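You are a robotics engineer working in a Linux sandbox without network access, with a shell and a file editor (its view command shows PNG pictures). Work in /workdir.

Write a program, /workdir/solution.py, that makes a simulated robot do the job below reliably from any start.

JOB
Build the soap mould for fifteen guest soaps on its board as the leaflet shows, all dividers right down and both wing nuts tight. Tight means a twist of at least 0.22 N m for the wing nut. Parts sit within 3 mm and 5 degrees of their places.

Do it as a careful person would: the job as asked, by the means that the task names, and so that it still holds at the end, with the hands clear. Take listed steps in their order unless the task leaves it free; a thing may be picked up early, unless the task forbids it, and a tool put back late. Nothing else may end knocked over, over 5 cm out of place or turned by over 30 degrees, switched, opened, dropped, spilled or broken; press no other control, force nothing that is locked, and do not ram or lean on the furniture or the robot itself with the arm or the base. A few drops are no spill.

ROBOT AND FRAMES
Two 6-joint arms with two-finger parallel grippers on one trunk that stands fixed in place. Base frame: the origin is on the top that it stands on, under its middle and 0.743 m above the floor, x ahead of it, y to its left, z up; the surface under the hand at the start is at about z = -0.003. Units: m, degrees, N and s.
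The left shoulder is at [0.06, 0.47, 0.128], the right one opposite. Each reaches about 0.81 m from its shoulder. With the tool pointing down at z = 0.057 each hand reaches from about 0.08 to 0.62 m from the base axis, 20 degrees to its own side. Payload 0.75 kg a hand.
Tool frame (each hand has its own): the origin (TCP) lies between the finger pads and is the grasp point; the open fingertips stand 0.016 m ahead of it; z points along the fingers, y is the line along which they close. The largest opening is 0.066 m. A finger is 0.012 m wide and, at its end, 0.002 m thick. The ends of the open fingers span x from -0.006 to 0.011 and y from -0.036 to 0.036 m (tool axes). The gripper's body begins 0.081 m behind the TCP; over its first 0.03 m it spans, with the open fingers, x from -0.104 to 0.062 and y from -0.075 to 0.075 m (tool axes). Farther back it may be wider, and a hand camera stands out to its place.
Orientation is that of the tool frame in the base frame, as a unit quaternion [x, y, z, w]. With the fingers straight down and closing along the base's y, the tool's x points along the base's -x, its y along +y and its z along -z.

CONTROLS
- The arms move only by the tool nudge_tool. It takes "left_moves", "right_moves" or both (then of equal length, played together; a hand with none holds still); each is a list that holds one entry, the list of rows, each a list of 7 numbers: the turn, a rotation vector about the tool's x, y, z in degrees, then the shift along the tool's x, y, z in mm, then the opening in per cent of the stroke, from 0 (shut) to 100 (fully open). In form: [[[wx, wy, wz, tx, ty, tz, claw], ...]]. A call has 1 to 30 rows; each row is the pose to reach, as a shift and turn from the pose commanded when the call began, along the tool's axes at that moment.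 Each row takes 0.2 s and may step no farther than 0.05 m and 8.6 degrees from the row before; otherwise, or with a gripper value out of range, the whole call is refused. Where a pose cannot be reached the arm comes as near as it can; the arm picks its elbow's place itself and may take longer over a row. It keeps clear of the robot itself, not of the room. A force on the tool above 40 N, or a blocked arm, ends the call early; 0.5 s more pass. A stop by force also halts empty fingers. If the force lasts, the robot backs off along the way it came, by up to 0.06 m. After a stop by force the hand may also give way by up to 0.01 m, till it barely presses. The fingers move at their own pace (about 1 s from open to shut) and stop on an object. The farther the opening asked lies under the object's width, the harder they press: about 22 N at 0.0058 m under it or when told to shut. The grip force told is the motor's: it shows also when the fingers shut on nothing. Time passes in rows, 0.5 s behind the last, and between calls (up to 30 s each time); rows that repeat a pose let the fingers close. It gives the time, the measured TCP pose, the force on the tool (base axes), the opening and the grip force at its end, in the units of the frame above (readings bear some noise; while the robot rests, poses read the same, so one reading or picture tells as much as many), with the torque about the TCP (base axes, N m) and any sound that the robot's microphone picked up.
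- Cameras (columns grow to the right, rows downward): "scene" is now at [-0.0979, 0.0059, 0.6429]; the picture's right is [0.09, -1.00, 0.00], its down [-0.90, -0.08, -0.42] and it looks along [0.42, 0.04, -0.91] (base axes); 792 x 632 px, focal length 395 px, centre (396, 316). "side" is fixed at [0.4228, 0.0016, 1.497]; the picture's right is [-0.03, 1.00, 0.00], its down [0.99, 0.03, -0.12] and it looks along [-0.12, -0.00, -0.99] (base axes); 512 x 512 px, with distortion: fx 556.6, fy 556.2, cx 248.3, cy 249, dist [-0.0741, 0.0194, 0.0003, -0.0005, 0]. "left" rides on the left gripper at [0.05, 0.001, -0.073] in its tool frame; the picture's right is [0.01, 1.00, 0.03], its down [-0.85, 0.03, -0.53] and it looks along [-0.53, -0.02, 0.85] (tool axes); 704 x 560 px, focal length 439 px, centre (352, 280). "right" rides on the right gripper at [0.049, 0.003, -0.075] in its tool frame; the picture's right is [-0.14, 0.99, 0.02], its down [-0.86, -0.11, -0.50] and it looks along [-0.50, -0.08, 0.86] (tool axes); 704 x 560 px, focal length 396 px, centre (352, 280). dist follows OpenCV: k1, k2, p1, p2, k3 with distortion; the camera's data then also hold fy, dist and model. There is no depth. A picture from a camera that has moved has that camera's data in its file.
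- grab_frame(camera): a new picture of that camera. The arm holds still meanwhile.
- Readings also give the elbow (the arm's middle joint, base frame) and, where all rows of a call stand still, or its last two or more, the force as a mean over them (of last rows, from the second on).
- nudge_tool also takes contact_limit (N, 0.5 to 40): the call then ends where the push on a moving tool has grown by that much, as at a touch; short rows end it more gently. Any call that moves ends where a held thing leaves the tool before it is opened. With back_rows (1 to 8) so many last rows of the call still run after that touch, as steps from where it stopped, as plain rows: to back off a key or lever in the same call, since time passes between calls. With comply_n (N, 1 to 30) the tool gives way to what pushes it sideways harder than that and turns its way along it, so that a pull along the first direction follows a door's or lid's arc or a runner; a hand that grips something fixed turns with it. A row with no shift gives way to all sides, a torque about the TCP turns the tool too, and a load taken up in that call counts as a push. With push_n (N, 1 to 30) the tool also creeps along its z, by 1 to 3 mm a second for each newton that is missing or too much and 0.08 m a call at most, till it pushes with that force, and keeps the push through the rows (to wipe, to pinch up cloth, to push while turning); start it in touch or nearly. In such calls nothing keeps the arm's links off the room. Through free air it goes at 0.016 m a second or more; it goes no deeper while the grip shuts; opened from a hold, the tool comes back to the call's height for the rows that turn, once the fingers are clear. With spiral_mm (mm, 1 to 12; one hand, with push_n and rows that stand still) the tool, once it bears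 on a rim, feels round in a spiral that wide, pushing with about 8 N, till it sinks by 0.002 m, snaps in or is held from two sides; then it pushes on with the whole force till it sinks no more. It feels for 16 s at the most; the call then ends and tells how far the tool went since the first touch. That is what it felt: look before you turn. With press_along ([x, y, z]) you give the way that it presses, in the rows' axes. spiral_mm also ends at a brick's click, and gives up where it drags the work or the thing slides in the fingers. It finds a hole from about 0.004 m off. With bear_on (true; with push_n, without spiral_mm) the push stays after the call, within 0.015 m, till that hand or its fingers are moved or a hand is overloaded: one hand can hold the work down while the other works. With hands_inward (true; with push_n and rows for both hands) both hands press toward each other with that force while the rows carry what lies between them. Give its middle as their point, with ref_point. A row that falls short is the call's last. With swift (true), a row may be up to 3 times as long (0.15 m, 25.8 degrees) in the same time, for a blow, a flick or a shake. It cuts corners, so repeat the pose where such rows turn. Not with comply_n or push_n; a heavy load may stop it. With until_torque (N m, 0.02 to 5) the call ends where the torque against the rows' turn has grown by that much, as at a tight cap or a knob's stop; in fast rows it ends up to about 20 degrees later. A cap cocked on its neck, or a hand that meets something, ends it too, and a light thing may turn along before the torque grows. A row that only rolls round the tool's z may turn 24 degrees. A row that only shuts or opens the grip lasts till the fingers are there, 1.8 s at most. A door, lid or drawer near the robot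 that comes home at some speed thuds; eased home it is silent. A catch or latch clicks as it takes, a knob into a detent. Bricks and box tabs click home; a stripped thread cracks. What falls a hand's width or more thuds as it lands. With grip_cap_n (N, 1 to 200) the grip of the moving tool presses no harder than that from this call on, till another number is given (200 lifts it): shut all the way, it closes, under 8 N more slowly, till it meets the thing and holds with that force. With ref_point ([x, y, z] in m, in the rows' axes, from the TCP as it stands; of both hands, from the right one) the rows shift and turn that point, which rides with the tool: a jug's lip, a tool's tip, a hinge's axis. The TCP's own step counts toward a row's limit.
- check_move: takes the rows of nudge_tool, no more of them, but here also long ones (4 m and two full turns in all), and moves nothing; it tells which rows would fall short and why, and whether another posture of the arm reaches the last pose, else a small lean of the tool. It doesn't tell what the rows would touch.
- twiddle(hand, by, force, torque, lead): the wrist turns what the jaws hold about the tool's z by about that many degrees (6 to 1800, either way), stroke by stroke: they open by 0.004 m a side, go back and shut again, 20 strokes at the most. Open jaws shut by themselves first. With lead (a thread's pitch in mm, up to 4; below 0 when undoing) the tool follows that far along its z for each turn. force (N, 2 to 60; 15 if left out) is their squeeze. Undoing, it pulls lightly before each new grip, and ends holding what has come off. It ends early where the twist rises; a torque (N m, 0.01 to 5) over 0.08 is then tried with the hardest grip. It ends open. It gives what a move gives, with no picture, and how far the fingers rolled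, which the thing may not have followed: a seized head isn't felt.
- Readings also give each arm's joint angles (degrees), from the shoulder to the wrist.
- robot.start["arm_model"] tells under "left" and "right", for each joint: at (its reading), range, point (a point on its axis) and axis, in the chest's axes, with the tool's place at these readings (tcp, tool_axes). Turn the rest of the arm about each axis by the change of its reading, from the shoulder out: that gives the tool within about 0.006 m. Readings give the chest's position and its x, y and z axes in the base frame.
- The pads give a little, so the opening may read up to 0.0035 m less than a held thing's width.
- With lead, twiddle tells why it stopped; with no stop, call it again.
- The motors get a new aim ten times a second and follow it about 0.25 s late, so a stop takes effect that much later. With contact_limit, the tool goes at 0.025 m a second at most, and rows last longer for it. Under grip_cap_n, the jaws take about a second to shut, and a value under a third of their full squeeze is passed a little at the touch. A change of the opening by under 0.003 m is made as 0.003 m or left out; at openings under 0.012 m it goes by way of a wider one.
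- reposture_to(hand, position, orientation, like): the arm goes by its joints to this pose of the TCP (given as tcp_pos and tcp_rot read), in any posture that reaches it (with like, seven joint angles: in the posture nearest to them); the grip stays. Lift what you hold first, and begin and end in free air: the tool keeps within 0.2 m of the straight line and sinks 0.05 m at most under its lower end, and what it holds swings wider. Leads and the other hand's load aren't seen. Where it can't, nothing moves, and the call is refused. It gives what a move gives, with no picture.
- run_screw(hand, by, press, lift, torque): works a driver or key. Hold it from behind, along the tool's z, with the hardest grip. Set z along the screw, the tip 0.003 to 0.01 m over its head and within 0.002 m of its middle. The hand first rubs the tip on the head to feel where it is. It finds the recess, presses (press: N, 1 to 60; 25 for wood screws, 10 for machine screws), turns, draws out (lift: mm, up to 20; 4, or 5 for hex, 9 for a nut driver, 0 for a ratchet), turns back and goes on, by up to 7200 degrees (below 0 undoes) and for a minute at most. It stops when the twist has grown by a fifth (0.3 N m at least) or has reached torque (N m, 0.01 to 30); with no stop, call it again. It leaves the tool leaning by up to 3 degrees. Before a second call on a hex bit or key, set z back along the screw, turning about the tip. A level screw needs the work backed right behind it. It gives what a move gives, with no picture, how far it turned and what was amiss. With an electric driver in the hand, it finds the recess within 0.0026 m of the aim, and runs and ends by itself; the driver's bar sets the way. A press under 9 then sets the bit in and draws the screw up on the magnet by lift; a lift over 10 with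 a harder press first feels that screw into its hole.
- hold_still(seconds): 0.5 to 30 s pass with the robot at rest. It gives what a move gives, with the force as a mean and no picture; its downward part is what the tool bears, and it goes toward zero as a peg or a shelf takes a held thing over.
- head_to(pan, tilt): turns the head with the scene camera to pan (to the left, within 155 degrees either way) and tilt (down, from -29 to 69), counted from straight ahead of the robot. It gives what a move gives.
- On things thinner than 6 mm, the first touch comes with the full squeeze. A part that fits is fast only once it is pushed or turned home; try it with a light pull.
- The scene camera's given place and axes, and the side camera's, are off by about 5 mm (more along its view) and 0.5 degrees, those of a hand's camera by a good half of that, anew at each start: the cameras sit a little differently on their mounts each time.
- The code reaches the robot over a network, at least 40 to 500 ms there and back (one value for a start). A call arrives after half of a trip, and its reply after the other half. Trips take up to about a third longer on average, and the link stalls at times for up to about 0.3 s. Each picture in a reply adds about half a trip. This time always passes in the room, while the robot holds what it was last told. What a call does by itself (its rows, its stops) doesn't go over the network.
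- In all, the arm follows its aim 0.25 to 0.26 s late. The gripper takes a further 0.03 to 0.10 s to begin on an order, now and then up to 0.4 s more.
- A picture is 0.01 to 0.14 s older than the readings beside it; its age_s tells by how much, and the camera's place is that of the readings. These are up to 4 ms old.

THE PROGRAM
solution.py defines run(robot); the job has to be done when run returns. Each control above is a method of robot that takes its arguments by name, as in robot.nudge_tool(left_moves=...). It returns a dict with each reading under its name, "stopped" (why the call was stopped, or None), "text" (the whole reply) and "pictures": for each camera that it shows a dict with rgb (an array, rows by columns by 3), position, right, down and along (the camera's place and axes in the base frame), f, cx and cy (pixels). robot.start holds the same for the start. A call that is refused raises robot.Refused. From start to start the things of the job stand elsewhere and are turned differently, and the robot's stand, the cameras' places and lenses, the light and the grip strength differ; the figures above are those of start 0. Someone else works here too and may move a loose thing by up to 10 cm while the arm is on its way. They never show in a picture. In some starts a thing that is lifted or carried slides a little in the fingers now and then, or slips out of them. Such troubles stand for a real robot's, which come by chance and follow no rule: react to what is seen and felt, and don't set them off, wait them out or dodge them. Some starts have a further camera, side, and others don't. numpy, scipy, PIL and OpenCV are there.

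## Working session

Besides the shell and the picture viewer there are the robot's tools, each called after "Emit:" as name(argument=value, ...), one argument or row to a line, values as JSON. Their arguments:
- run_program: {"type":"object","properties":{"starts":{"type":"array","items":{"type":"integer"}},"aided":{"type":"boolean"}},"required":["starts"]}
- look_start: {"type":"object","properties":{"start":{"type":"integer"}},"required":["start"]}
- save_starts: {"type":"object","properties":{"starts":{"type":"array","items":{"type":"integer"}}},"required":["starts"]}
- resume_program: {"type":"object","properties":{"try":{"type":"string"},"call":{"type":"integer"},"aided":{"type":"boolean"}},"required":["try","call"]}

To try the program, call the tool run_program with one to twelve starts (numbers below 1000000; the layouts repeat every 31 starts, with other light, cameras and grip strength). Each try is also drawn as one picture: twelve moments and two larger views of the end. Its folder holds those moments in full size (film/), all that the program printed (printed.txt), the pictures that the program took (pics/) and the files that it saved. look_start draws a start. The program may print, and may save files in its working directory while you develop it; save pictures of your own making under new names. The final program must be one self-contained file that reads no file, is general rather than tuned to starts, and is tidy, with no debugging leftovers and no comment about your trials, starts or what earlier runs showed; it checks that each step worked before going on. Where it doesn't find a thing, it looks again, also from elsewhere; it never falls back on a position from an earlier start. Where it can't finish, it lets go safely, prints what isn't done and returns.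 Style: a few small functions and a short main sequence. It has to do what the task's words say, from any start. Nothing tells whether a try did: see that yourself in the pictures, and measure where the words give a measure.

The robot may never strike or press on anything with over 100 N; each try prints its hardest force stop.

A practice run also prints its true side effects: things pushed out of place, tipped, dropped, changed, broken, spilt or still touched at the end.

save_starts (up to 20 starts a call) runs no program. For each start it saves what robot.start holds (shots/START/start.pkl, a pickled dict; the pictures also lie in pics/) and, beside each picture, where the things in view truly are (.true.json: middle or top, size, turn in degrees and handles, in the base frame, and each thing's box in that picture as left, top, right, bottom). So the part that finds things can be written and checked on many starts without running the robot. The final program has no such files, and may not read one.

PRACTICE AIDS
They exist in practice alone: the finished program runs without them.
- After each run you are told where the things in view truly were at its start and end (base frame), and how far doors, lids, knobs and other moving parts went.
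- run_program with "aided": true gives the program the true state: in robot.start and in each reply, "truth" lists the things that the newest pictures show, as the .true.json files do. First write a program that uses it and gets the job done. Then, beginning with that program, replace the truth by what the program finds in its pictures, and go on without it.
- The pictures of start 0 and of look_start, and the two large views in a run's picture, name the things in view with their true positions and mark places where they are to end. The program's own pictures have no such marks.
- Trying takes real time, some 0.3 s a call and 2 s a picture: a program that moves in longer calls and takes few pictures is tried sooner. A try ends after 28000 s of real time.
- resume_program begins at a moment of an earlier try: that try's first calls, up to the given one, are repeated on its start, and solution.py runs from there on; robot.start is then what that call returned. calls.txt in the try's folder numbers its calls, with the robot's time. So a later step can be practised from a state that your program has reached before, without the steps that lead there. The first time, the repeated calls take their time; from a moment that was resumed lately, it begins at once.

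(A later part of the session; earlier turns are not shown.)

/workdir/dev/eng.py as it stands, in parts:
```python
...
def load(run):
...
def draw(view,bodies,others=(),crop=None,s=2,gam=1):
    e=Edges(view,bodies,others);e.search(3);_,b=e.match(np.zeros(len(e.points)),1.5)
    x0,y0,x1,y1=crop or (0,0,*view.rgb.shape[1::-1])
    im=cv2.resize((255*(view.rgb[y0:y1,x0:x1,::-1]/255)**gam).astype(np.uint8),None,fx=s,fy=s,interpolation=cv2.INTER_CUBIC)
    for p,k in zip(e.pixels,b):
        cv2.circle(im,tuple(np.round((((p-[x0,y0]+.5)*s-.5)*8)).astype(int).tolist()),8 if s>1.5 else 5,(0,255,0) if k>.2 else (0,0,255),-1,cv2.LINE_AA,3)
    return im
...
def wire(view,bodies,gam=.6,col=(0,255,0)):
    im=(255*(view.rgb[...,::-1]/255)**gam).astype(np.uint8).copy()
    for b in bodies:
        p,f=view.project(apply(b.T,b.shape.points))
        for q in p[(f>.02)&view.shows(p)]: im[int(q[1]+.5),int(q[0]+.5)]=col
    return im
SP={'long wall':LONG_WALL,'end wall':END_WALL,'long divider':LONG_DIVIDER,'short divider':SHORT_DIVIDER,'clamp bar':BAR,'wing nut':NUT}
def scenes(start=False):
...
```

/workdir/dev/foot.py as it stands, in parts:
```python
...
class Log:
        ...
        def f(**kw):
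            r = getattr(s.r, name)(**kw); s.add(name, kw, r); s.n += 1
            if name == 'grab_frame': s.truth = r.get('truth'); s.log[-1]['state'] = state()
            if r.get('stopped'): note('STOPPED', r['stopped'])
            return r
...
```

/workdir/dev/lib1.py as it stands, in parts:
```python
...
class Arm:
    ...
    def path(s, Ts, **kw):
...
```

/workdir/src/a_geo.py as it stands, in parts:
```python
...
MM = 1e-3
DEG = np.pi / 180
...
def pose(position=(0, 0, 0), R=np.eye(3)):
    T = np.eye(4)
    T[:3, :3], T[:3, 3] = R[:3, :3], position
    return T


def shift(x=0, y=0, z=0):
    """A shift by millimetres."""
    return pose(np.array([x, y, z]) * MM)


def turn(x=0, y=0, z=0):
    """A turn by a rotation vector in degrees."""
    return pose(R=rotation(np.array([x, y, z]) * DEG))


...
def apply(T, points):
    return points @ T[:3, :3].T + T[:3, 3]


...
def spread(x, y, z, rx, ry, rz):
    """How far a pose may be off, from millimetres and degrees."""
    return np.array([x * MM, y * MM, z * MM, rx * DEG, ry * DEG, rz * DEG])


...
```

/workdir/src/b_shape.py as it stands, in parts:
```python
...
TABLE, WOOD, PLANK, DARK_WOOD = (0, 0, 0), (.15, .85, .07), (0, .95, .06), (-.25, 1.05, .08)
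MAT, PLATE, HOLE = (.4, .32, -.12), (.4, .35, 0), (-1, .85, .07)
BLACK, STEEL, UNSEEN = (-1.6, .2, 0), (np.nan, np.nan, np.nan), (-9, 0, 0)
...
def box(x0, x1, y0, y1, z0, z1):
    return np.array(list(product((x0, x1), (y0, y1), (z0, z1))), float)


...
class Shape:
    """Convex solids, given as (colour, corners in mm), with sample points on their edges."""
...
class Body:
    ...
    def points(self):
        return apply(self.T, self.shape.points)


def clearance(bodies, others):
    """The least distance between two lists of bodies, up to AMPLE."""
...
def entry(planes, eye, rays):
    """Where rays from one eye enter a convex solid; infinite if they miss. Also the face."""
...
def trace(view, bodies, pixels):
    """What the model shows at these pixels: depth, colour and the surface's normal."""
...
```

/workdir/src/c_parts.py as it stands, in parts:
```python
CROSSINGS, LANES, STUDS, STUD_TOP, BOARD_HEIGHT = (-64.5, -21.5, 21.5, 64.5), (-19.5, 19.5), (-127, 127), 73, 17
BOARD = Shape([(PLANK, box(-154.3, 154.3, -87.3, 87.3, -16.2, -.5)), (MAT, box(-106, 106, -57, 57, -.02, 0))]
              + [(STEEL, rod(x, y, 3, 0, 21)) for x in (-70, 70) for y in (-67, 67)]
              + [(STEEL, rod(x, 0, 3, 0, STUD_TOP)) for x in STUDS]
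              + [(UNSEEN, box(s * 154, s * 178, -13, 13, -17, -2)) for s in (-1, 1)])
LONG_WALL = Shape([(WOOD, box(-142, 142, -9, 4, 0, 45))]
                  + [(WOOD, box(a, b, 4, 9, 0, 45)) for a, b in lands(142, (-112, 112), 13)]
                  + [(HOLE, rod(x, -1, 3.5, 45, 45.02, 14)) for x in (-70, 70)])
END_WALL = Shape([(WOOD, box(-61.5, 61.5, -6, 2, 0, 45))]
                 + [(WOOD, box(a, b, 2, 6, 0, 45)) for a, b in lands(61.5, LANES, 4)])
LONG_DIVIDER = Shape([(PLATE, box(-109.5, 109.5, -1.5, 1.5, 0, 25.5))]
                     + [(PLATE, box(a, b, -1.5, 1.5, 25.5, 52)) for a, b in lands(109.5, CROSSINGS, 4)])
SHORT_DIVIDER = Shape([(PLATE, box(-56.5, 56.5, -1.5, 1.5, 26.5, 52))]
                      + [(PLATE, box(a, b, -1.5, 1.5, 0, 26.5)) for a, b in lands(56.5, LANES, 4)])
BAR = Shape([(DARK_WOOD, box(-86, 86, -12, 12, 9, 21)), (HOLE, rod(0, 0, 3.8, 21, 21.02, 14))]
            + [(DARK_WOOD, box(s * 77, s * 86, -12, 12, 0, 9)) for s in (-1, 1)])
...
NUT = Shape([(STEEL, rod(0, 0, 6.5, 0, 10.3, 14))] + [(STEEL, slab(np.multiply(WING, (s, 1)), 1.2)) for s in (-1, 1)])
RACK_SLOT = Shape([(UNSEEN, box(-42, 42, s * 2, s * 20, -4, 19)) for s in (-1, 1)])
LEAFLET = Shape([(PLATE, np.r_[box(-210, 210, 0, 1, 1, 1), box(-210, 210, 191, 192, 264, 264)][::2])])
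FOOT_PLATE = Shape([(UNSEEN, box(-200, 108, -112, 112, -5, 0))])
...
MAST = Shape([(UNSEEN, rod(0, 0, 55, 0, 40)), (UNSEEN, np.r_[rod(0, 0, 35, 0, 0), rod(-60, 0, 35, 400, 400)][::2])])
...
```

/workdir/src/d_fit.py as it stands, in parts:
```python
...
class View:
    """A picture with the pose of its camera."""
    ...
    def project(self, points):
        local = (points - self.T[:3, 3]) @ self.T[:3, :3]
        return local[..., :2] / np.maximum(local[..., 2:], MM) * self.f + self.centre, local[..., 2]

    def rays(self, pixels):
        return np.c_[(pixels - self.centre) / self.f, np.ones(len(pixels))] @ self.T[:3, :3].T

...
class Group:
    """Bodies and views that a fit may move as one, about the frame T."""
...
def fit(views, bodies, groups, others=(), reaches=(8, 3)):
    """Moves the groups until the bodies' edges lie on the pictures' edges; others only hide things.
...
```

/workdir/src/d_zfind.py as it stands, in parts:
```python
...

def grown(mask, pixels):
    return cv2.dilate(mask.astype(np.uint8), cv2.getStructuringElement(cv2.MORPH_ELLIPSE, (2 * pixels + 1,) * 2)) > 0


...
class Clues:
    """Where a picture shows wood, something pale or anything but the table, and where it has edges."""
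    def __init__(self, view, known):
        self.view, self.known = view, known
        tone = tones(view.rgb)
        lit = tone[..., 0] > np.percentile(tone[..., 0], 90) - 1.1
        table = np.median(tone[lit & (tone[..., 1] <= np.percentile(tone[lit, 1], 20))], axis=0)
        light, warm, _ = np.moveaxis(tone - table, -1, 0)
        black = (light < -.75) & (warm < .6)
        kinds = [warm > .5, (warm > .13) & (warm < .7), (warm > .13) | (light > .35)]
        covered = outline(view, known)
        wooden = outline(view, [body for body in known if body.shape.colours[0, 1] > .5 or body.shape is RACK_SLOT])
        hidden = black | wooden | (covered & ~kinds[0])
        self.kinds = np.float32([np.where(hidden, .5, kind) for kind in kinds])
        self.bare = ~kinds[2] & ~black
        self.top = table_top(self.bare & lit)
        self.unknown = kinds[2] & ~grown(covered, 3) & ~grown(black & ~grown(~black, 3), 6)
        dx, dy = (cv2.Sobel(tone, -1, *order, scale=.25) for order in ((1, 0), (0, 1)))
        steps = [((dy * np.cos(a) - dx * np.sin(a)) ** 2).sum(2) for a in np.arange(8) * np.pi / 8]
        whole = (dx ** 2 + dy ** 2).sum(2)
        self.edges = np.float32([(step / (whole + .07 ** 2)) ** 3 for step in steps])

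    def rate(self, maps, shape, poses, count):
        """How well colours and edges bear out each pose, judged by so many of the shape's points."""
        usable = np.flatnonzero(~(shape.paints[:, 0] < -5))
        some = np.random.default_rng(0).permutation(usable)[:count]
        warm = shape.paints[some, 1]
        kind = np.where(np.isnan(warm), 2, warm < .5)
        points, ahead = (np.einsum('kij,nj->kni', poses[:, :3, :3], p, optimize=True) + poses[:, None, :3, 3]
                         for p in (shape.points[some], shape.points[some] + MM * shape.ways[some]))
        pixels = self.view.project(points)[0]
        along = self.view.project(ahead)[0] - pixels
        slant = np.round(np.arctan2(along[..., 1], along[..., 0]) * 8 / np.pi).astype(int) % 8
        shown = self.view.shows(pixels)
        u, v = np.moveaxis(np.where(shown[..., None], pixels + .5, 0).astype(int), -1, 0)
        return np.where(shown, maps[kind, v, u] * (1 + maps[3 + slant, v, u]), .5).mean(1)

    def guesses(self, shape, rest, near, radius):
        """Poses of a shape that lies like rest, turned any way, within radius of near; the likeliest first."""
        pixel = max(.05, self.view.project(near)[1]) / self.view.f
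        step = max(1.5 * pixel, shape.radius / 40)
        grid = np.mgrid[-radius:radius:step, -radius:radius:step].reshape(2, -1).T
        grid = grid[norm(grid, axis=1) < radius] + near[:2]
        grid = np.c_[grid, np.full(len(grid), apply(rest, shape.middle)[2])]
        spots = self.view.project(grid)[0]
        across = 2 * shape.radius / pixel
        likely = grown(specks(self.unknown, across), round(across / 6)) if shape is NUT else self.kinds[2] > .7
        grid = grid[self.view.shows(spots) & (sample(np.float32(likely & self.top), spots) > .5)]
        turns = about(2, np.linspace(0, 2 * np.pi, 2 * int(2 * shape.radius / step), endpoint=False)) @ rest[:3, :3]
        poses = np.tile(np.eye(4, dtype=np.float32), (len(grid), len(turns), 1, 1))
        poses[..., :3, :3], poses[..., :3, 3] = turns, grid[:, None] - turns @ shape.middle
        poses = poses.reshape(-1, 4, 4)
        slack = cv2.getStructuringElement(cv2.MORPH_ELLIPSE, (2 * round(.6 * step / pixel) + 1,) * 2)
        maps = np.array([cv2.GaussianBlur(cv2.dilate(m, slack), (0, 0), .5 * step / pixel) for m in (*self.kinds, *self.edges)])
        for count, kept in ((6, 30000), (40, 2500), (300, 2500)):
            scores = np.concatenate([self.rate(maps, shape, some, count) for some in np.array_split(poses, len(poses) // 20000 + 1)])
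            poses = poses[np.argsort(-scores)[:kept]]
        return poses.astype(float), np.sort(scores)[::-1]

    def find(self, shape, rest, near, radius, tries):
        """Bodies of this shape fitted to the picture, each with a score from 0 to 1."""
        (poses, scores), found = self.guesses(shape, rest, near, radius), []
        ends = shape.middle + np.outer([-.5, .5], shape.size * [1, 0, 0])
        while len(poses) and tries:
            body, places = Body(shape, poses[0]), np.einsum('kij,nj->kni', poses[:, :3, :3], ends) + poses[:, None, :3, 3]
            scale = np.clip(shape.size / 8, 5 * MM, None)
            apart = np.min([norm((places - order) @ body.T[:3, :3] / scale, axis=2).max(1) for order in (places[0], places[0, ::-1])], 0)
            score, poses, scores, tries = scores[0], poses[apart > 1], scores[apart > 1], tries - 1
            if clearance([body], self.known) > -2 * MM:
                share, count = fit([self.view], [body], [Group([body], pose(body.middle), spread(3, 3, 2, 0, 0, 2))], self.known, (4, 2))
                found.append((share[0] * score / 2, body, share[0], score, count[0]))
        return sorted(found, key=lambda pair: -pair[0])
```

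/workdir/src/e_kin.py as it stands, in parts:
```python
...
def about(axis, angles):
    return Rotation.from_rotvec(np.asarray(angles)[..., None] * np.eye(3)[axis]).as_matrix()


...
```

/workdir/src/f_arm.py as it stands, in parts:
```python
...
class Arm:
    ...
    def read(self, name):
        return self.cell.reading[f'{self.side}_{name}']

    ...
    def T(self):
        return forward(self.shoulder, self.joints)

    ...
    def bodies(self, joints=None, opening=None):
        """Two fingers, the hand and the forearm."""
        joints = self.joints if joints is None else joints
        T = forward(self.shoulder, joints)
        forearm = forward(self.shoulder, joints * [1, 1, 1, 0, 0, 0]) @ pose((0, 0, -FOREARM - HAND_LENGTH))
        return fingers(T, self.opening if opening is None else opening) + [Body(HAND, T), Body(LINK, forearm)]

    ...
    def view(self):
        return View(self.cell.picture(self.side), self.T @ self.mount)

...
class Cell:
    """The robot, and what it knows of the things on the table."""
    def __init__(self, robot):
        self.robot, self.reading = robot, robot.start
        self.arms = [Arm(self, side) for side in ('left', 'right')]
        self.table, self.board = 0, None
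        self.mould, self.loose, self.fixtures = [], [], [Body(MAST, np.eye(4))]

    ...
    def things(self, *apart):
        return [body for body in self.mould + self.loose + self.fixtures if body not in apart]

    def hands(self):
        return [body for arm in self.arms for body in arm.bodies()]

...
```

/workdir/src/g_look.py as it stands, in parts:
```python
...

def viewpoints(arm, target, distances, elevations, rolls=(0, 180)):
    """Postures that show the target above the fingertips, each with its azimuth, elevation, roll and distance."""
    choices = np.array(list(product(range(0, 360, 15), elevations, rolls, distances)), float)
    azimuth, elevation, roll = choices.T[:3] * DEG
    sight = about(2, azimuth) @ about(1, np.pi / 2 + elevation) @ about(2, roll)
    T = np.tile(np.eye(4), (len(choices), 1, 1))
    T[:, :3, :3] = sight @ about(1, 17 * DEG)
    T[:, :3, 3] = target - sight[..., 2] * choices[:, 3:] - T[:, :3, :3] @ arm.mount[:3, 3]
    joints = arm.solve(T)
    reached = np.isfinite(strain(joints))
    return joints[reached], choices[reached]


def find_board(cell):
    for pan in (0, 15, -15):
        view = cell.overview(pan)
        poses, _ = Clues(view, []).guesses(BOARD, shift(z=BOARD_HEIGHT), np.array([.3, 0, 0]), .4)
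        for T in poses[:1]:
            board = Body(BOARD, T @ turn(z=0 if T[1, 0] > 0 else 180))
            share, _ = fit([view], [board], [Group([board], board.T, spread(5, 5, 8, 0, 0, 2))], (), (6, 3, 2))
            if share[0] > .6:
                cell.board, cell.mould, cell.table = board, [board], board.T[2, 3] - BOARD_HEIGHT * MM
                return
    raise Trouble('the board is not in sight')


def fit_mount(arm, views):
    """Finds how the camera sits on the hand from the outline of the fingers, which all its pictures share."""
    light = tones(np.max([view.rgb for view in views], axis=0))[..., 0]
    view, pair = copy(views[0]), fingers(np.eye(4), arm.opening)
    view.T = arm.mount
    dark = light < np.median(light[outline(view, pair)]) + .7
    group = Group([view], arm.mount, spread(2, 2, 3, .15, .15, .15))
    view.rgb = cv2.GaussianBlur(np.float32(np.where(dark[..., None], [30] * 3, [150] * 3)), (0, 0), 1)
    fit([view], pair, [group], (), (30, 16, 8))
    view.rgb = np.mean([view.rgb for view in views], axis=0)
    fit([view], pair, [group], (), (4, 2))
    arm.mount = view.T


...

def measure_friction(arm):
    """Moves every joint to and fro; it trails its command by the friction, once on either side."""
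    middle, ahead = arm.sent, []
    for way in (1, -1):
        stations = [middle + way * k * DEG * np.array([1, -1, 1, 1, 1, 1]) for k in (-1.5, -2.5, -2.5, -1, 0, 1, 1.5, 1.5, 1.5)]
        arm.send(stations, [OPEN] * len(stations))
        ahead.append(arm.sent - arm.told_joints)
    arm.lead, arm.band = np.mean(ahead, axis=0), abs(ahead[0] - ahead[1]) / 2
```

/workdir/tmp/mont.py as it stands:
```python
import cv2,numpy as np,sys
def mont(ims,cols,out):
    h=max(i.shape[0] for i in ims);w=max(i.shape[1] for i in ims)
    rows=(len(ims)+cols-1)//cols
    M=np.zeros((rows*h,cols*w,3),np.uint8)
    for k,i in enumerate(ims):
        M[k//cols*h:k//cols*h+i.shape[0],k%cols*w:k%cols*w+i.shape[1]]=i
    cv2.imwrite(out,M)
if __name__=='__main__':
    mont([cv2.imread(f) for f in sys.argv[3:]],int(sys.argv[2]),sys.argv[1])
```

View /workdir/tmp/m.png

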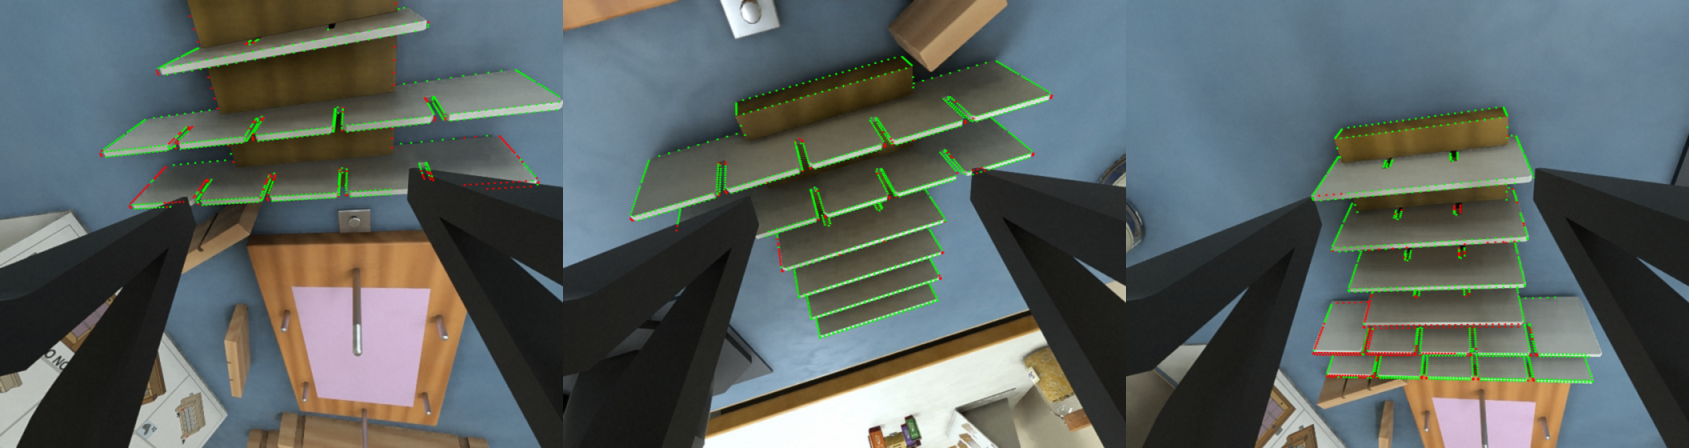

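```bash
cd /workdir && python3 - <<'E'
s=open('src/c_parts.py').read()
a=s.index('RACK_SLOT =');b=s.index('LEAFLET =')
s=s[:a]+'''RACK_BLOCK, RACK_FLOOR = (PLANK, box(-50, 50, -109, 109, 0, 18)), 4
RACK_SLOTS = list(zip([LONG_DIVIDER] * 2 + [SHORT_DIVIDER] * 4, range(90, -91, -36)))
RACK = Shape([RACK_BLOCK])
FULL_RACK = Shape([(STEEL, RACK_BLOCK[1])] + [(PLATE, box(-.5, .5, -.5, .5, 0, 1) * shape.size / MM + [0, y, RACK_FLOOR])
                                              for shape, y in RACK_SLOTS])
'''+s[b:]
open('src/c_parts.py','w').write(s)
s=open('src/d_zfind.py').read()
s=s.replace(" or body.shape is RACK_SLOT","")
s=s.replace('''        warm = shape.paints[some, 1]
        kind = np.where(np.isnan(warm), 2, warm < .5)
''','''        kind = np.select([shape.paints[some, 1] > .5, shape.paints[some, 2] < 0], [0, 1], 2)
''')
s=s.replace("np.float32(likely & self.top)","np.float32(likely & (self.top | (shape is LEAFLET)))")
a=s.index('    def find(')
s=s[:a]+'''    def find(self, shape, rests, near, radius, tries=6):
        """The body of this shape that fits the picture best, and the share of its edges that were found."""
        found = [(0, 0, None)]
        ends = shape.middle + np.outer([-.5, .5], shape.size * [1, 0, 0])
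        scale = np.clip(shape.size / 10, 4 * MM, 15 * MM)
        for rest in rests:
            poses, scores = self.guesses(shape, rest, near, radius)
            for _ in range(tries):
                if not len(poses):
                    break
                body, places = Body(shape, poses[0]), spots_of(poses, ends)
                if clearance([body], self.known) > -6 * MM:
                    group = Group([body], pose(body.middle), spread(3, 3, 2, 0, 0, .17 / shape.radius))
                    share, _ = fit([self.view], [body], [group], self.known, self.reaches(near))
                    found.append((share[0] * scores[0], share[0], body))
                orders = [places[0]] if shape is NUT else [places[0], places[0, ::-1]]
                apart = np.min([norm((places - order) @ poses[0, :3, :3] / scale, axis=2).max(1) for order in orders], 0)
                poses, scores = poses[apart > 1], scores[apart > 1]
        return max(found, key=lambda entry: entry[0])[:0:-1]

    def reaches(self, near):
        return max(4, round(4 * MM / self.view.pixel(near))), 3, 2


'''
s=s.replace("pixel = max(.05, self.view.project(near)[1]) / self.view.f","pixel = self.view.pixel(near)")
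s=s.replace('''        points, ahead = (np.einsum('kij,nj->kni', poses[:, :3, :3], p, optimize=True) + poses[:, None, :3, 3]
                         for p in (shape.points[some], shape.points[some] + MM * shape.ways[some]))
        pixels = self.view.project(points)[0]
        along = self.view.project(ahead)[0] - pixels
''','''        pixels = self.view.project(spots_of(poses, shape.points[some]))[0]
        along = self.view.project(spots_of(poses, shape.points[some] + MM * shape.ways[some]))[0] - pixels
''')
s=s.replace('''def grown(''','''def spots_of(poses, points):
    """The points under each of many poses."""
    return np.einsum('kij,nj->kni', poses[:, :3, :3], points, optimize=True) + poses[:, None, :3, 3]


def grown(''')
open('src/d_zfind.py','w').write(s)
s=open('src/d_fit.py').read()
s=s.replace('''    def rays(self''','''    def pixel(self, point):
        """The width of a pixel at this point."""
        return max(.05, self.project(point)[1]) / self.f

    def rays(self''')
open('src/d_fit.py','w').write(s)
s=open('src/g_look.py').read()
a=s.index('def find_board');b=s.index('def fit_mount')
s=s[:a]+'''def find_fixtures(cell, view):
    """Finds the board, which gives the table's height, then the leaflet and the rack with its dividers."""
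    poses, _ = Clues(view, []).guesses(BOARD, shift(z=BOARD_HEIGHT), WORK_MIDDLE, .4)
    if not len(poses):
        return False
    board = Body(BOARD, poses[0] @ turn(z=0 if poses[0, 1, 0] > 0 else 180))
    if fit([view], [board], [Group([board], board.T, spread(5, 5, 8, 0, 0, 2))], (), (6, 3, 2))[0][0] < .6:
        return False
    cell.board, cell.mould, cell.table = board, [board], board.T[2, 3] - BOARD_HEIGHT * MM
    upright = [pose((0, 0, cell.table))]
    cell.fixtures = [Body(MAST, upright[0])] + [Body(shape, pose([*arm.shoulder[:2], cell.table]))
                                                for shape in (FOOT_PLATE, PEDESTAL) for arm in cell.arms]
    leaflet, share = Clues(view, cell.things()).find(LEAFLET, upright, board.middle + [.35, 0, 0], .25)
    cell.fixtures += [leaflet] * bool(share > .3)
    rack, share = Clues(view, cell.things()).find(FULL_RACK, upright, WORK_MIDDLE, WORK_RADIUS, tries=12)
    if share < .45:
        return False
    cell.fixtures.append(Body(RACK, rack.T))
    cell.loose = [Body(shape, rack.T @ shift(0, y, RACK_FLOOR)) for shape, y in RACK_SLOTS]
    return True


def rests(cell, shape, fallen=False):
    """The ways in which a part stands on the table, or lies there once it has fallen."""
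    rolls = (90, 0) if shape is NUT else (0, 90, 180, 270) if fallen else (0,)
    if shape.size[1] < 5 * MM:
        rolls = (90,) * fallen
    return [pose((0, 0, cell.table - apply(turn(x=roll), shape.points)[:, 2].min()), turn(x=roll)) for roll in rolls]


def take_stock(cell, view, shapes, near=WORK_MIDDLE, radius=WORK_RADIUS, fallen=False):
    """Adds the parts that this view shows and that are not known yet."""
    for shape in shapes:
        while sum(body.shape is shape for body in cell.things()) < STOCK[shape]:
            clues = Clues(view, cell.things() + cell.hands() + cell.ghosts)
            body, share = clues.find(shape, rests(cell, shape, fallen), near, radius)
            if share < .75:
                break
            cell.loose.append(body)


'''+s[b:s.index('def measure_friction')]
s=s.replace('''def viewpoints''','''WORK_MIDDLE, WORK_RADIUS = np.array([.25, 0, 0]), .68
STOCK = {LONG_WALL: 2, BAR: 2, END_WALL: 2, LONG_DIVIDER: 2, SHORT_DIVIDER: 4, NUT: 2}


def viewpoints''')
open('src/g_look.py','w').write(s)
s=open('src/f_arm.py').read()
s=s.replace("self.mould, self.loose, self.fixtures = [], [], [Body(MAST, np.eye(4))]","self.mould, self.loose, self.fixtures = [], [], []\n        self.ghosts = []  # what looked like a part from afar, but was none")
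open('src/f_arm.py','w').write(s)
E
cat >> dev/eng.py <<'E'
SHAPES={k:v for k,v in list(globals().items()) if isinstance(v,Shape)}
def name_of(b): return next(k for k,v in SHAPES.items() if v is b.shape)
class Fake:
    def __init__(s,r): s.start=r
def getlog(d): return pickle.load(open(d+'/log.pkl','rb'))
def restore(log,n,key='state'):
    c=Cell(Fake(log[0]['r']));st=log[n][key]
    c.reading=next(e['r'] for e in log[n::-1] if 'left_tcp_pos' in e['r'])
    c.table=st['table']
    for k in('mould','loose','fixtures'): setattr(c,k,[Body(SHAPES[a],T) for a,T in st[k]])
    c.board=c.mould[0] if c.mould else None
    for a,d in zip(c.arms,st['arms']):
        vars(a).update(d);a.load=None if d['load'] is None else c.loose[d['load']]
    return c
def getpic(d,log,n):
    files=[f for f in sorted(glob.glob(d+'/pics/*.png'),key=lambda f:int(f.split('/')[-1].split('_')[0])) if '/000_' not in f]
    i=sum(len(e['r']['pictures']) for e in log[1:n]);(c,p),=log[n]['r']['pictures'].items();assert c in files[i]
    return dict(p,rgb=cv2.imread(files[i])[...,::-1],cam=c)
E
cat > dev/f2.py <<'E'
from eng import *
from multiprocessing import Pool
SC=list(scenes(len(sys.argv)>1))
_f=Clues.find;LINE=[]
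def find(self,shape,*a,**k):
    b,s=_f(self,shape,*a,**k)
    if b is not None:
        tc=np.array([t['centre'] for t in TR if SP.get(t['name']) is shape]+[[9,9,9]])
        if shape is FULL_RACK: tc=np.array([t['centre'] for t in TR if 'div' in t['name']]).mean(0)[None]
        LINE.append('%s%d%s'%(name_of(b)[0].lower(),s*100,'' if shape is LEAFLET or norm(tc-b.middle,axis=1).min()<.025 else 'X'))
    return b,s
Clues.find=find
def job(k):
    global TR
    n,w,TR,B,_=SC[k];t0=time.time();LINE.clear()
    if n[0]=='s': c=Cell(Fake(pickle.load(open(f'/workdir/shots/{n[1:]}/start.pkl','rb'))))
    else: c=restore(getlog(glob.glob(f'/workdir/runs/00[78]_start{n}')[0]),4)
    find_fixtures(c,w);take_stock(c,w,STOCK)
    cv2.imwrite(f'/workdir/tmp/sv_{n}.png',wire(w,c.things(),1));pickle.dump([[(name_of(b),b.T) for b in l] for l in(c.loose,c.fixtures)],open(f'/workdir/tmp/sv_{n}.pkl','wb'))
    return n+' '+' '.join(LINE)+' n%d/%d t%d'%(len(c.loose),sum(t['name'] in SP for t in TR),time.time()-t0)
for l in Pool(2).map(job,range(len(SC))): print(l)
E
cd dev && OMP_NUM_THREADS=1 python3 f2.py 1
```

```text
12 l78 f98 l99 l99 b100 b93 e100 e99 n97 n98 n14/14 t12
13 l73 f90 l89 l85 b100 b100 e99 e99 n97 n98 n14/14 t14
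16 l73 f96 l98 l99 b98 b91 e99 e100X n97 n90 n14/14 t13
2 l76 f95 l98 l90 b94 b98 e98 e98 n96 n99 n14/14 t13
21 l82 f97 l99 l99 b100 b99 e90 e95 n95 n92 n14/14 t12
26 l72 f92 l99 l99 b99 b99 e98 e100 n95 n94 n14/14 t19
28 l74 f88 l98 l99 b100 b99 e98 e98 n98 n75X n14/14 t16
3 l75 f98 l97 l96 b100 b93 e94 e86 n99 n76X n14/14 t18
30 l69 f94 l91 l95 b91 b95 e99 e63X n91 n95 n13/14 t16
4 l51 f88 l98 l94 b99 b99 e99 e65X n99 n95 n13/14 t24
8 l46 f95 l98 l96 b99 b95 e95 e59X n98 n98 n13/14 t24
9 l56 f94 l98 l97 b100 b98 e100 e97 n94 n97 n14/14 t20
0 l52 f94 l96 l98 b93 b100 e99 e100 n97 n98 n14/14 t20
s1 l64 f97 l97 l99 b100 b99 e97 e98 n97 n99 n14/14 t16
s5 l76 f95 l97 l93 b100 b100 e95 e99 n95 n100 n14/14 t13
s6 l56 f88 l99 l96 b96 b96 e97 e88 n97 n91 n14/14 t18
s7 l70 f95 l95 l89 b96 e93 e89 n97 n78X n13/14 t13
s10 l53 f93 l97 l99 b61X e95 e95 n96 n92 n12/14 t13
s11 l51 f95 l99 l98 b99 b62X e100 e98 n84X n78X n13/14 t18
s14 l56 f92 l98 l98 b59X e99 e94 n94X n84X n12/14 t15
s15 l39 f89 l98 l98 b99 b98 e98 e99 n96 n97 n14/14 t16
s17 l61 f97 l99 l99 b98 b95 e98 e97 n100X n96X n14/14 t15
s18 l72 f97 l93 l99 b96 b99 e100 e98 n94 n92 n14/14 t12
s19 l68 f90 l97 l98 b99 b98 e94 e88 n97 n92X n14/14 t16
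s20 l55 f93 l96 l99 b100 b97 e94 e97 n99 n95 n14/14 t17
s22 l55 f97 l99 l95 b99 b94 e96 e66X n97X n86X n13/14 t16
s23 l47 f90 l99 l95 b99 b58X e98 e97 n93 n98 n13/14 t12
s24 l56 f93 l97 l86 b99 b91 e64X n74X n10/14 t14
s25 l65 f96 l97 l96 b99 b94 e95 e100 n98 n99 n14/14 t17
s27 l42 f93 l98 l98 b96 b91 e99 e90 n84X n96 n14/14 t20
s29 l76 f96 l92 l93 b99 b95 e95 e56X n97 n95 n13/14 t16
```

```bash
cd /workdir && python3 -c "
import sys;sys.path.insert(0,'tmp')
from mont import mont
import cv2
mont([cv2.imread('tmp/sv_%s.png'%k)[130:430,90:690] for k in ('16','30','4','8','3','28')],3,'tmp/m.png')
"
```

```text
(no output)
```

View /workdir/tmp/m.png

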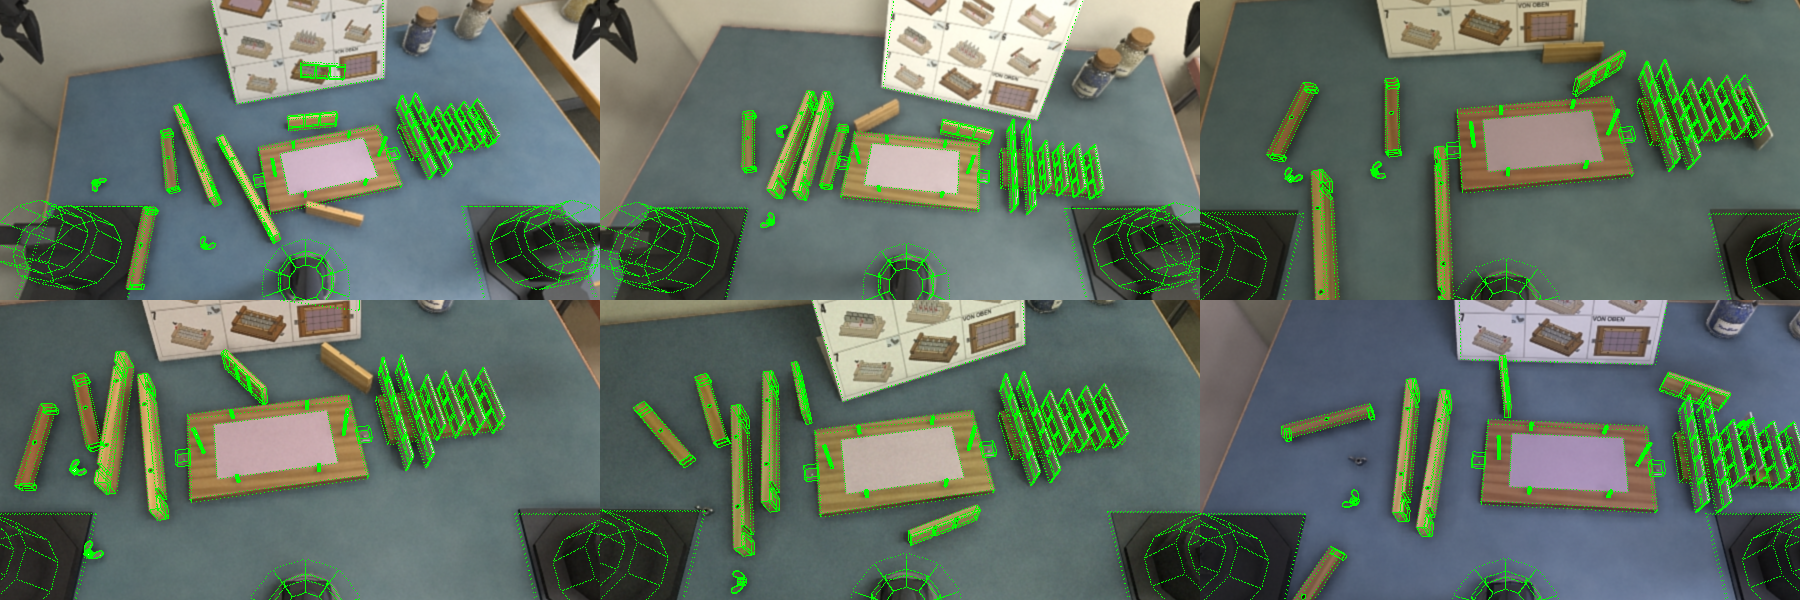

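```bash
cd /workdir && python3 - <<'E'
s=open('src/d_zfind.py').read()
s=s.replace("self.unknown = kinds[2] & ~grown(covered, 3) & ~grown(black & ~grown(~black, 3), 6)","self.unknown = ~self.bare & ~grown(covered, 3)")
s=s.replace('''        turns = about(2''','''        grid = grid[trace(self.view, self.known, self.view.project(grid)[0])[0] > self.view.project(grid)[1]]
        turns = about(2''')
s=s.replace('''        poses = poses.reshape(-1, 4, 4)
        slack =''','''        return self.rank(shape, poses.reshape(-1, 4, 4), step / pixel)

    def rank(self, shape, poses, blur):
        """The likeliest of poses that lie about blur pixels apart, and their scores."""
        slack =''')
s=s.replace("round(.6 * step / pixel)","round(.6 * blur)").replace(".5 * step / pixel) for m",".5 * blur) for m")
s=s.replace("share, _ = fit([self.view]","share, count = fit([self.view]").replace("found.append((share[0] * scores[0], share[0], body))","found.append((share[0] * scores[0] * (count[0] > 15), share[0], body))")
open('src/d_zfind.py','w').write(s)
s=open('src/g_look.py').read()
s+='''def settle(view, part, others):
    """Fits a loose part to a close view, either way round. Gives the share of its edges that were found."""
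    outcomes, start = [], part.T
    freedom = spread(2, 2, 1.5, 4, 4, 4) if part.shape is NUT else spread(3, 3, 2, .3, .3, 1.5)
    for flip in (0, 180) if part.shape in (LONG_WALL, END_WALL) else (0,):
        part.T = start @ turn(z=flip)
        reach = max(4, round(3 * MM / view.pixel(part.middle)))
        share, count = fit([view], [part], [Group([part], pose(part.middle), freedom)], others, (reach, 4, 2))
        outcomes.append((share[0] * (count[0] > 15), part.T))
    settle.dbg = [round(o[0], 3) for o in outcomes], count[0].round()
    share, part.T = max(outcomes, key=lambda outcome: outcome[0])
    return share


def relocate(arm, view, part):
    """Finds a loose part again close to where it was."""
    clues, shape = Clues(view, arm.bodies()[:2]), part.shape
    if shape is NUT:
        clues = Clues(view, arm.bodies()[:2] + arm.cell.things(part))
        found, _ = clues.find(NUT, rests(arm.cell, NUT), part.middle, .025, tries=4)
        part.T = found.T if found else part.T
    else:
        steps = product(np.arange(-32, 33, 2), np.arange(-12, 13, 1.5), np.arange(-3, 4) * 1.5 * MM / shape.radius / DEG)
        level = pose(part.middle, about(2, np.arctan2(part.T[1, 0], part.T[0, 0])))
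        poses = level @ np.array([shift(x, y) @ turn(z=yaw) for x, y, yaw in steps]) @ inv(level) @ part.T
        part.T = clues.rank(shape, poses, 1.5 * MM / view.pixel(part.middle))[0][0]
    return settle(view, part, arm.cell.things(part) + arm.bodies()[:2])


'''
open('src/g_look.py','w').write(s)
E
cat > dev/f4.py <<'E'
from eng import *
from multiprocessing import Pool
def job(d):
    log=getlog(d);s=d.split('start')[1];L,F=pickle.load(open(f'/workdir/tmp/sv_{s}.pkl','rb'));out=[]
    for n,e in enumerate(log):
        if 'target' not in e: continue
        t=e['target'];c=restore(log,n);c.loose=[Body(SHAPES[a],T) for a,T in L];c.fixtures=[Body(SHAPES[a],T) for a,T in F]
        p=getpic(d,log,n);arm=c.arms[p['cam']=='right'];w=View(p,arm.T@arm.mount)
        b=min([b for b in c.loose if b.shape is SP[t['name']]],key=lambda b:norm(b.middle-t['centre']))
        if norm(b.middle-t['centre'])>.03: b.T=pose(t['centre'],turn(z=t['yaw']+90*('bar' in t['name'])))@pose(-b.shape.middle)
        m0=b.middle;sc=relocate(arm,w,b)
        dy=(np.arctan2(b.T[1,0],b.T[0,0])/DEG-t['yaw']-90*('bar' in t['name'])+90)%(360 if 'wall' in t['name'] else 180)-90
        out.append((t['name'],'%s/%d %s d%s y%d %s'%(s,n,' '.join('%.2f'%x for x in settle.dbg[0]),((b.middle-m0)/MM).round().astype(int),dy,('up%.1f/%d'%(b.T[2,2],t['tilt'])) if b.shape is NUT else '')))
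        u=np.clip(w.project(b.middle)[0].astype(int),[80,80],[620,480])
        cv2.imwrite(f'/workdir/tmp/rl_{s}_{n}.png',draw(w,[b],c.things(b)+arm.bodies()[:2],s=1,gam=.8) if b.shape is not NUT else draw(w,[b],crop=(u[0]-80,u[1]-80,u[0]+80,u[1]+80),s=1.5))
    return out
R=sum(Pool(2).map(job,sorted(glob.glob('/workdir/runs/008*'))+['/workdir/runs/007_start0']),[])
for k in SP:
    if len(sys.argv)<2 or sys.argv[1] in k: print(k,'; '.join(' '.join(l.split()) for n,l in R if n==k))
E
cd dev && OMP_NUM_THREADS=1 python3 f2.py && OMP_NUM_THREADS=1 python3 f4.py
```

```text
12 l78 f98 l99 l99 b100 b93 e100 e99 n97 n98 n14/14 t12
13 l73 f90 l89 l85 b100 b100 e99 e99 n97 n98 n14/14 t13
16 l73 f96 l98 l99 b98 b91 e99 e97 n97 n90 n14/14 t12
2 l76 f95 l98 l90 b94 b98 e98 e98 n96 n99 n14/14 t12
21 l82 f97 l99 l99 b100 b99 e90 e95 n95 n92 n14/14 t11
26 l72 f92 l99 l99 b99 b99 e98 e100 n95 n94 n14/14 t19
28 l74 f88 l98 l99 b100 b99 e98 e98 n98 n75X n14/14 t15
3 l75 f98 l97 l96 b100 b93 e94 e86 n99 n76X n14/14 t18
30 l69 f94 l91 l95 b91 b95 e99 e63X n91 n95 n13/14 t16
4 l51 f88 l98 l94 b99 b99 e99 e65X n99 n95 n13/14 t23
8 l46 f95 l98 l96 b99 b95 e95 e59X n98 n98 n13/14 t23
9 l56 f94 l98 l97 b100 b98 e100 e97 n94 n97 n14/14 t21
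0 l52 f94 l96 l98 b93 b100 e99 e100 n97 n98 n14/14 t20
long wall 12/29 1.00 0.63 d[-2 1 -2] y179; 12/34 0.92 0.56 d[-4 -1 -1] y180; 13/28 0.98 0.52 d[ 1 2 -4] y179; 13/30 0.63 0.94 d[ 1 1 -3] y180; 16/32 0.98 0.67 d[-1 1 2] y180; 16/34 0.99 0.62 d[0 1 2] y180; 2/30 1.00 0.69 d[-2 0 2] y179; 2/35 0.92 0.59 d[-3 -1 2] y179; 21/28 0.99 0.61 d[1 0 0] y180; 21/32 0.97 0.58 d[-1 -1 0] y180; 26/31 0.99 0.67 d[-3 1 -1] y179; 26/36 0.92 0.57 d[-3 2 0] y178; 28/27 1.00 0.61 d[-1 0 2] y180; 28/32 0.96 0.59 d[-2 -1 3] y179; 3/29 0.94 0.64 d[-1 1 0] y179; 3/32 0.92 0.62 d[-2 -1 1] y179; 30/30 0.99 0.72 d[-2 0 4] y180; 30/36 0.95 0.58 d[-2 0 4] y180; 4/29 0.99 0.69 d[0 3 0] y179; 4/31 0.97 0.68 d[ 1 2 -2] y179; 8/32 0.98 0.58 d[ 0 2 -1] y180; 8/37 0.98 0.59 d[-1 0 -1] y180; 9/29 1.00 0.63 d[-3 -2 2] y179; 9/32 1.00 0.61 d[-1 1 0] y179; 0/28 0.99 0.59 d[-1 -2 2] y180; 0/34 0.97 0.60 d[ 0 0 -1] y180
end wall 12/31 0.99 0.79 d[-1 1 -1] y180; 12/69 0.98 0.84 d[ 0 -1 -1] y179; 13/33 0.99 0.92 d[-1 1 0] y180; 16/68 0.98 0.88 d[-2 0 0] y180; 16/70 1.00 0.82 d[ 0 -1 -1] y179; 2/32 0.99 0.81 d[ 0 1 -1] y179; 21/30 0.99 0.92 d[-1 0 1] y179; 21/34 0.09 0.16 d[-8 -1 0] y179; 26/34 0.99 0.93 d[-3 1 -1] y179; 26/71 1.00 0.82 d[ 0 -1 -2] y179; 28/30 0.20 0.17 d[-3 2 -3] y179; 28/68 0.98 0.92 d[-2 1 1] y180; 3/34 0.15 0.22 d[-2 8 -2] y179; 30/33 0.79 0.98 d[ 0 -4 1] y180; 4/72 0.21 0.29 d[7 5 4] y177; 4/74 0.96 0.87 d[-1 0 1] y180; 8/34 0.99 0.91 d[-2 0 0] y180; 8/76 0.73 0.88 d[ 4 1 -1] y180; 9/72 1.00 0.92 d[ 0 -1 1] y179; 9/75 0.93 0.80 d[-1 -1 0] y179; 0/31 1.00 0.86 d[0 1 0] y181; 0/70 0.11 0.07 d[-5 6 0] y181
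long divider 12/71 0.93 d[-4 2 3] y0; 16/73 0.91 d[-1 0 0] y0; 26/73 0.93 d[-16 2 2] y0; 28/70 0.89 d[-2 3 1] y0; 4/76 0.92 d[-2 2 5] y0; 8/78 0.94 d[-3 0 1] y0; 9/77 0.91 d[-2 1 2] y0; 0/73 0.94 d[-4 2 2] y0
short divider 12/74 0.91 d[-4 1 1] y0; 16/75 0.96 d[-1 0 0] y0; 26/75 0.96 d[-3 0 2] y-1; 28/72 0.96 d[-7 3 0] y0; 4/78 0.96 d[-2 3 4] y0; 8/81 0.94 d[-4 2 2] y0; 9/79 0.94 d[-2 2 2] y0; 0/75 0.96 d[-3 0 2] y0
clamp bar 12/37 0.94 d[-5 -1 -1] y0; 12/39 0.99 d[-5 -2 0] y0; 13/36 0.98 d[-1 1 0] y0; 13/38 0.99 d[-2 -2 -2] y0; 16/36 0.89 d[0 1 1] y0; 16/39 0.99 d[0 3 2] y0; 2/37 0.85 d[-2 0 0] y0; 2/39 0.99 d[-2 1 1] y0; 21/36 0.99 d[-1 0 -1] y0; 21/38 0.99 d[-1 -1 -2] y0; 26/38 1.00 d[-4 0 0] y-1; 26/41 1.00 d[-3 2 0] y0; 28/35 1.00 d[0 0 3] y0; 28/38 1.00 d[-2 2 1] y0; 3/36 0.93 d[-1 1 -1] y0; 3/38 0.99 d[-2 0 -1] y0; 30/38 0.88 d[-2 -3 4] y0; 30/41 0.94 d[ 1 -1 4] y0; 4/33 1.00 d[-1 -1 0] y0; 4/35 0.99 d[-2 0 3] y0; 8/40 0.80 d[-1 0 0] y0; 8/43 0.99 d[-1 -1 2] y0; 9/34 0.89 d[-2 0 0] y0; 9/36 0.99 d[-2 0 -1] y0; 0/36 0.99 d[-2 -1 0] y0; 0/38 1.00 d[-3 -2 0] y0
wing nut 12/41 0.89 d[ 0 -2 0] y0 up-0.0/90; 12/43 0.93 d[ 1 -2 -3] y-3 up0.0/90; 16/41 0.92 d[-1 2 0] y-1 up-0.0/90; 16/43 0.41 d[ 0 1 -1] y2 up-0.0/90; 26/44 0.94 d[-2 2 -2] y-1 up0.0/90; 26/46 0.91 d[-4 0 2] y-1 up0.0/90; 28/40 0.85 d[-6 -6 -6] y-1 up1.0/0; 28/42 0.96 d[-1 2 1] y0 up0.0/90; 4/37 0.94 d[ 1 1 -2] y0 up0.0/90; 4/40 0.93 d[0 2 0] y0 up-0.0/90; 8/46 0.95 d[-2 0 2] y1 up-0.0/90; 8/48 0.89 d[ 0 2 -1] y0 up0.0/90; 9/38 0.88 d[ 2 0 -3] y0 up0.0/90; 9/40 0.90 d[-1 1 0] y0 up0.0/90; 0/41 0.89 d[ 3 4 -4] y0 up0.0/90; 0/43 0.82 d[ 2 5 -3] y0 up0.0/90
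```

```bash
cd /workdir && python3 -c "
import sys;sys.path.insert(0,'tmp')
from mont import mont
import cv2
mont([cv2.resize(cv2.imread('tmp/rl_%s.png'%k)[:400],(500,284),interpolation=cv2.INTER_AREA) for k in ('21_34','28_30','3_34','4_72','0_70')]+[cv2.imread('tmp/rl_16_43.png')],3,'tmp/m.png')
"; cd dev; cat > t.py <<'E'
from eng import *
for n,w,TR,B,_ in scenes():
    if n not in('30','8','4'): continue
    c=restore(getlog(glob.glob(f'/workdir/runs/00[78]_start{n}')[0]),4);L,F=pickle.load(open(f'/workdir/tmp/sv_{n}.pkl','rb'))
    c.loose=[Body(SHAPES[a],T) for a,T in L];c.fixtures=[Body(SHAPES[a],T) for a,T in F];c.mould=[Body(BOARD,B)];c.table=B[2,3]-.017
    cl=Clues(w,c.things()+c.hands());P,S=cl.guesses(END_WALL,rests(c,END_WALL)[0],WORK_MIDDLE,WORK_RADIUS)
    print(n,[t['centre'] for t in TR if t['name']=='end wall'],[(P[k,:2,3].round(3).tolist(),S[k].round(2)) for k in(0,3,10,30,100)])
E
python3 t.py
```

```text
30 [[0.408, 0.078, 0.014], [0.359, -0.142, 0.014]] [([-0.09, 0.233], np.float32(1.37)), ([-0.097, 0.236], np.float32(1.37)), ([-0.086, 0.261], np.float32(1.35)), ([-0.093, 0.261], np.float32(1.32)), ([0.402, 0.071], np.float32(1.24))]
4 [[0.514, -0.142, 0.021], [0.458, -0.192, 0.021]] [([-0.057, -0.274], np.float32(1.49)), ([-0.115, 0.268], np.float32(1.49)), ([-0.101, 0.139], np.float32(1.49)), ([-0.115, 0.279], np.float32(1.48)), ([-0.093, 0.128], np.float32(1.47))]
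8 [[0.441, 0.117, 0.016], [0.462, -0.081, 0.016]] [([-0.108, 0.159], np.float32(1.45)), ([-0.105, 0.196], np.float32(1.45)), ([-0.105, 0.193], np.float32(1.45)), ([-0.103, 0.175], np.float32(1.45)), ([-0.124, 0.257], np.float32(1.43))]
```

View /workdir/tmp/m.png

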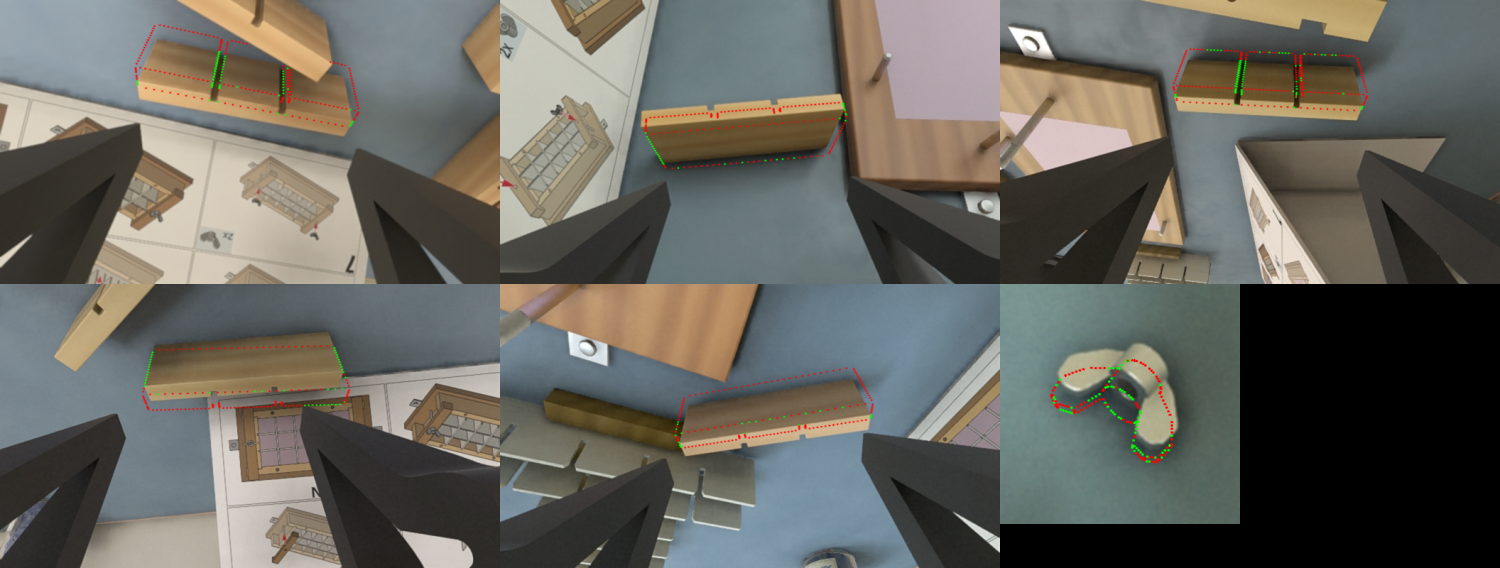

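```bash
cd /workdir/dev; cat > t.py <<'E'
from eng import *
ims=[]
for s,n in(('21',34),('28',30),('0',70),('16',43)):
    d=glob.glob(f'/workdir/runs/00[78]_start{s}')[0];log=getlog(d);L,F=pickle.load(open(f'/workdir/tmp/sv_{s}.pkl','rb'));e=log[n]
    t=e['target'];c=restore(log,n);c.loose=[Body(SHAPES[a],T) for a,T in L];c.fixtures=[Body(SHAPES[a],T) for a,T in F]
    p=getpic(d,log,n);arm=c.arms[p['cam']=='right'];w=View(p,arm.T@arm.mount)
    cl=Clues(w,arm.bodies()[:2])
    ims+=[(np.moveaxis(cl.kinds,0,-1)[...,::-1]*255).astype(np.uint8)[:400:2,::2],np.repeat((cl.edges.max(0)*255).astype(np.uint8)[:400:2,::2,None],3,2)]
mont(ims,4,'/workdir/tmp/m.png')
E
python3 t.py
```

```text
(no output)
```

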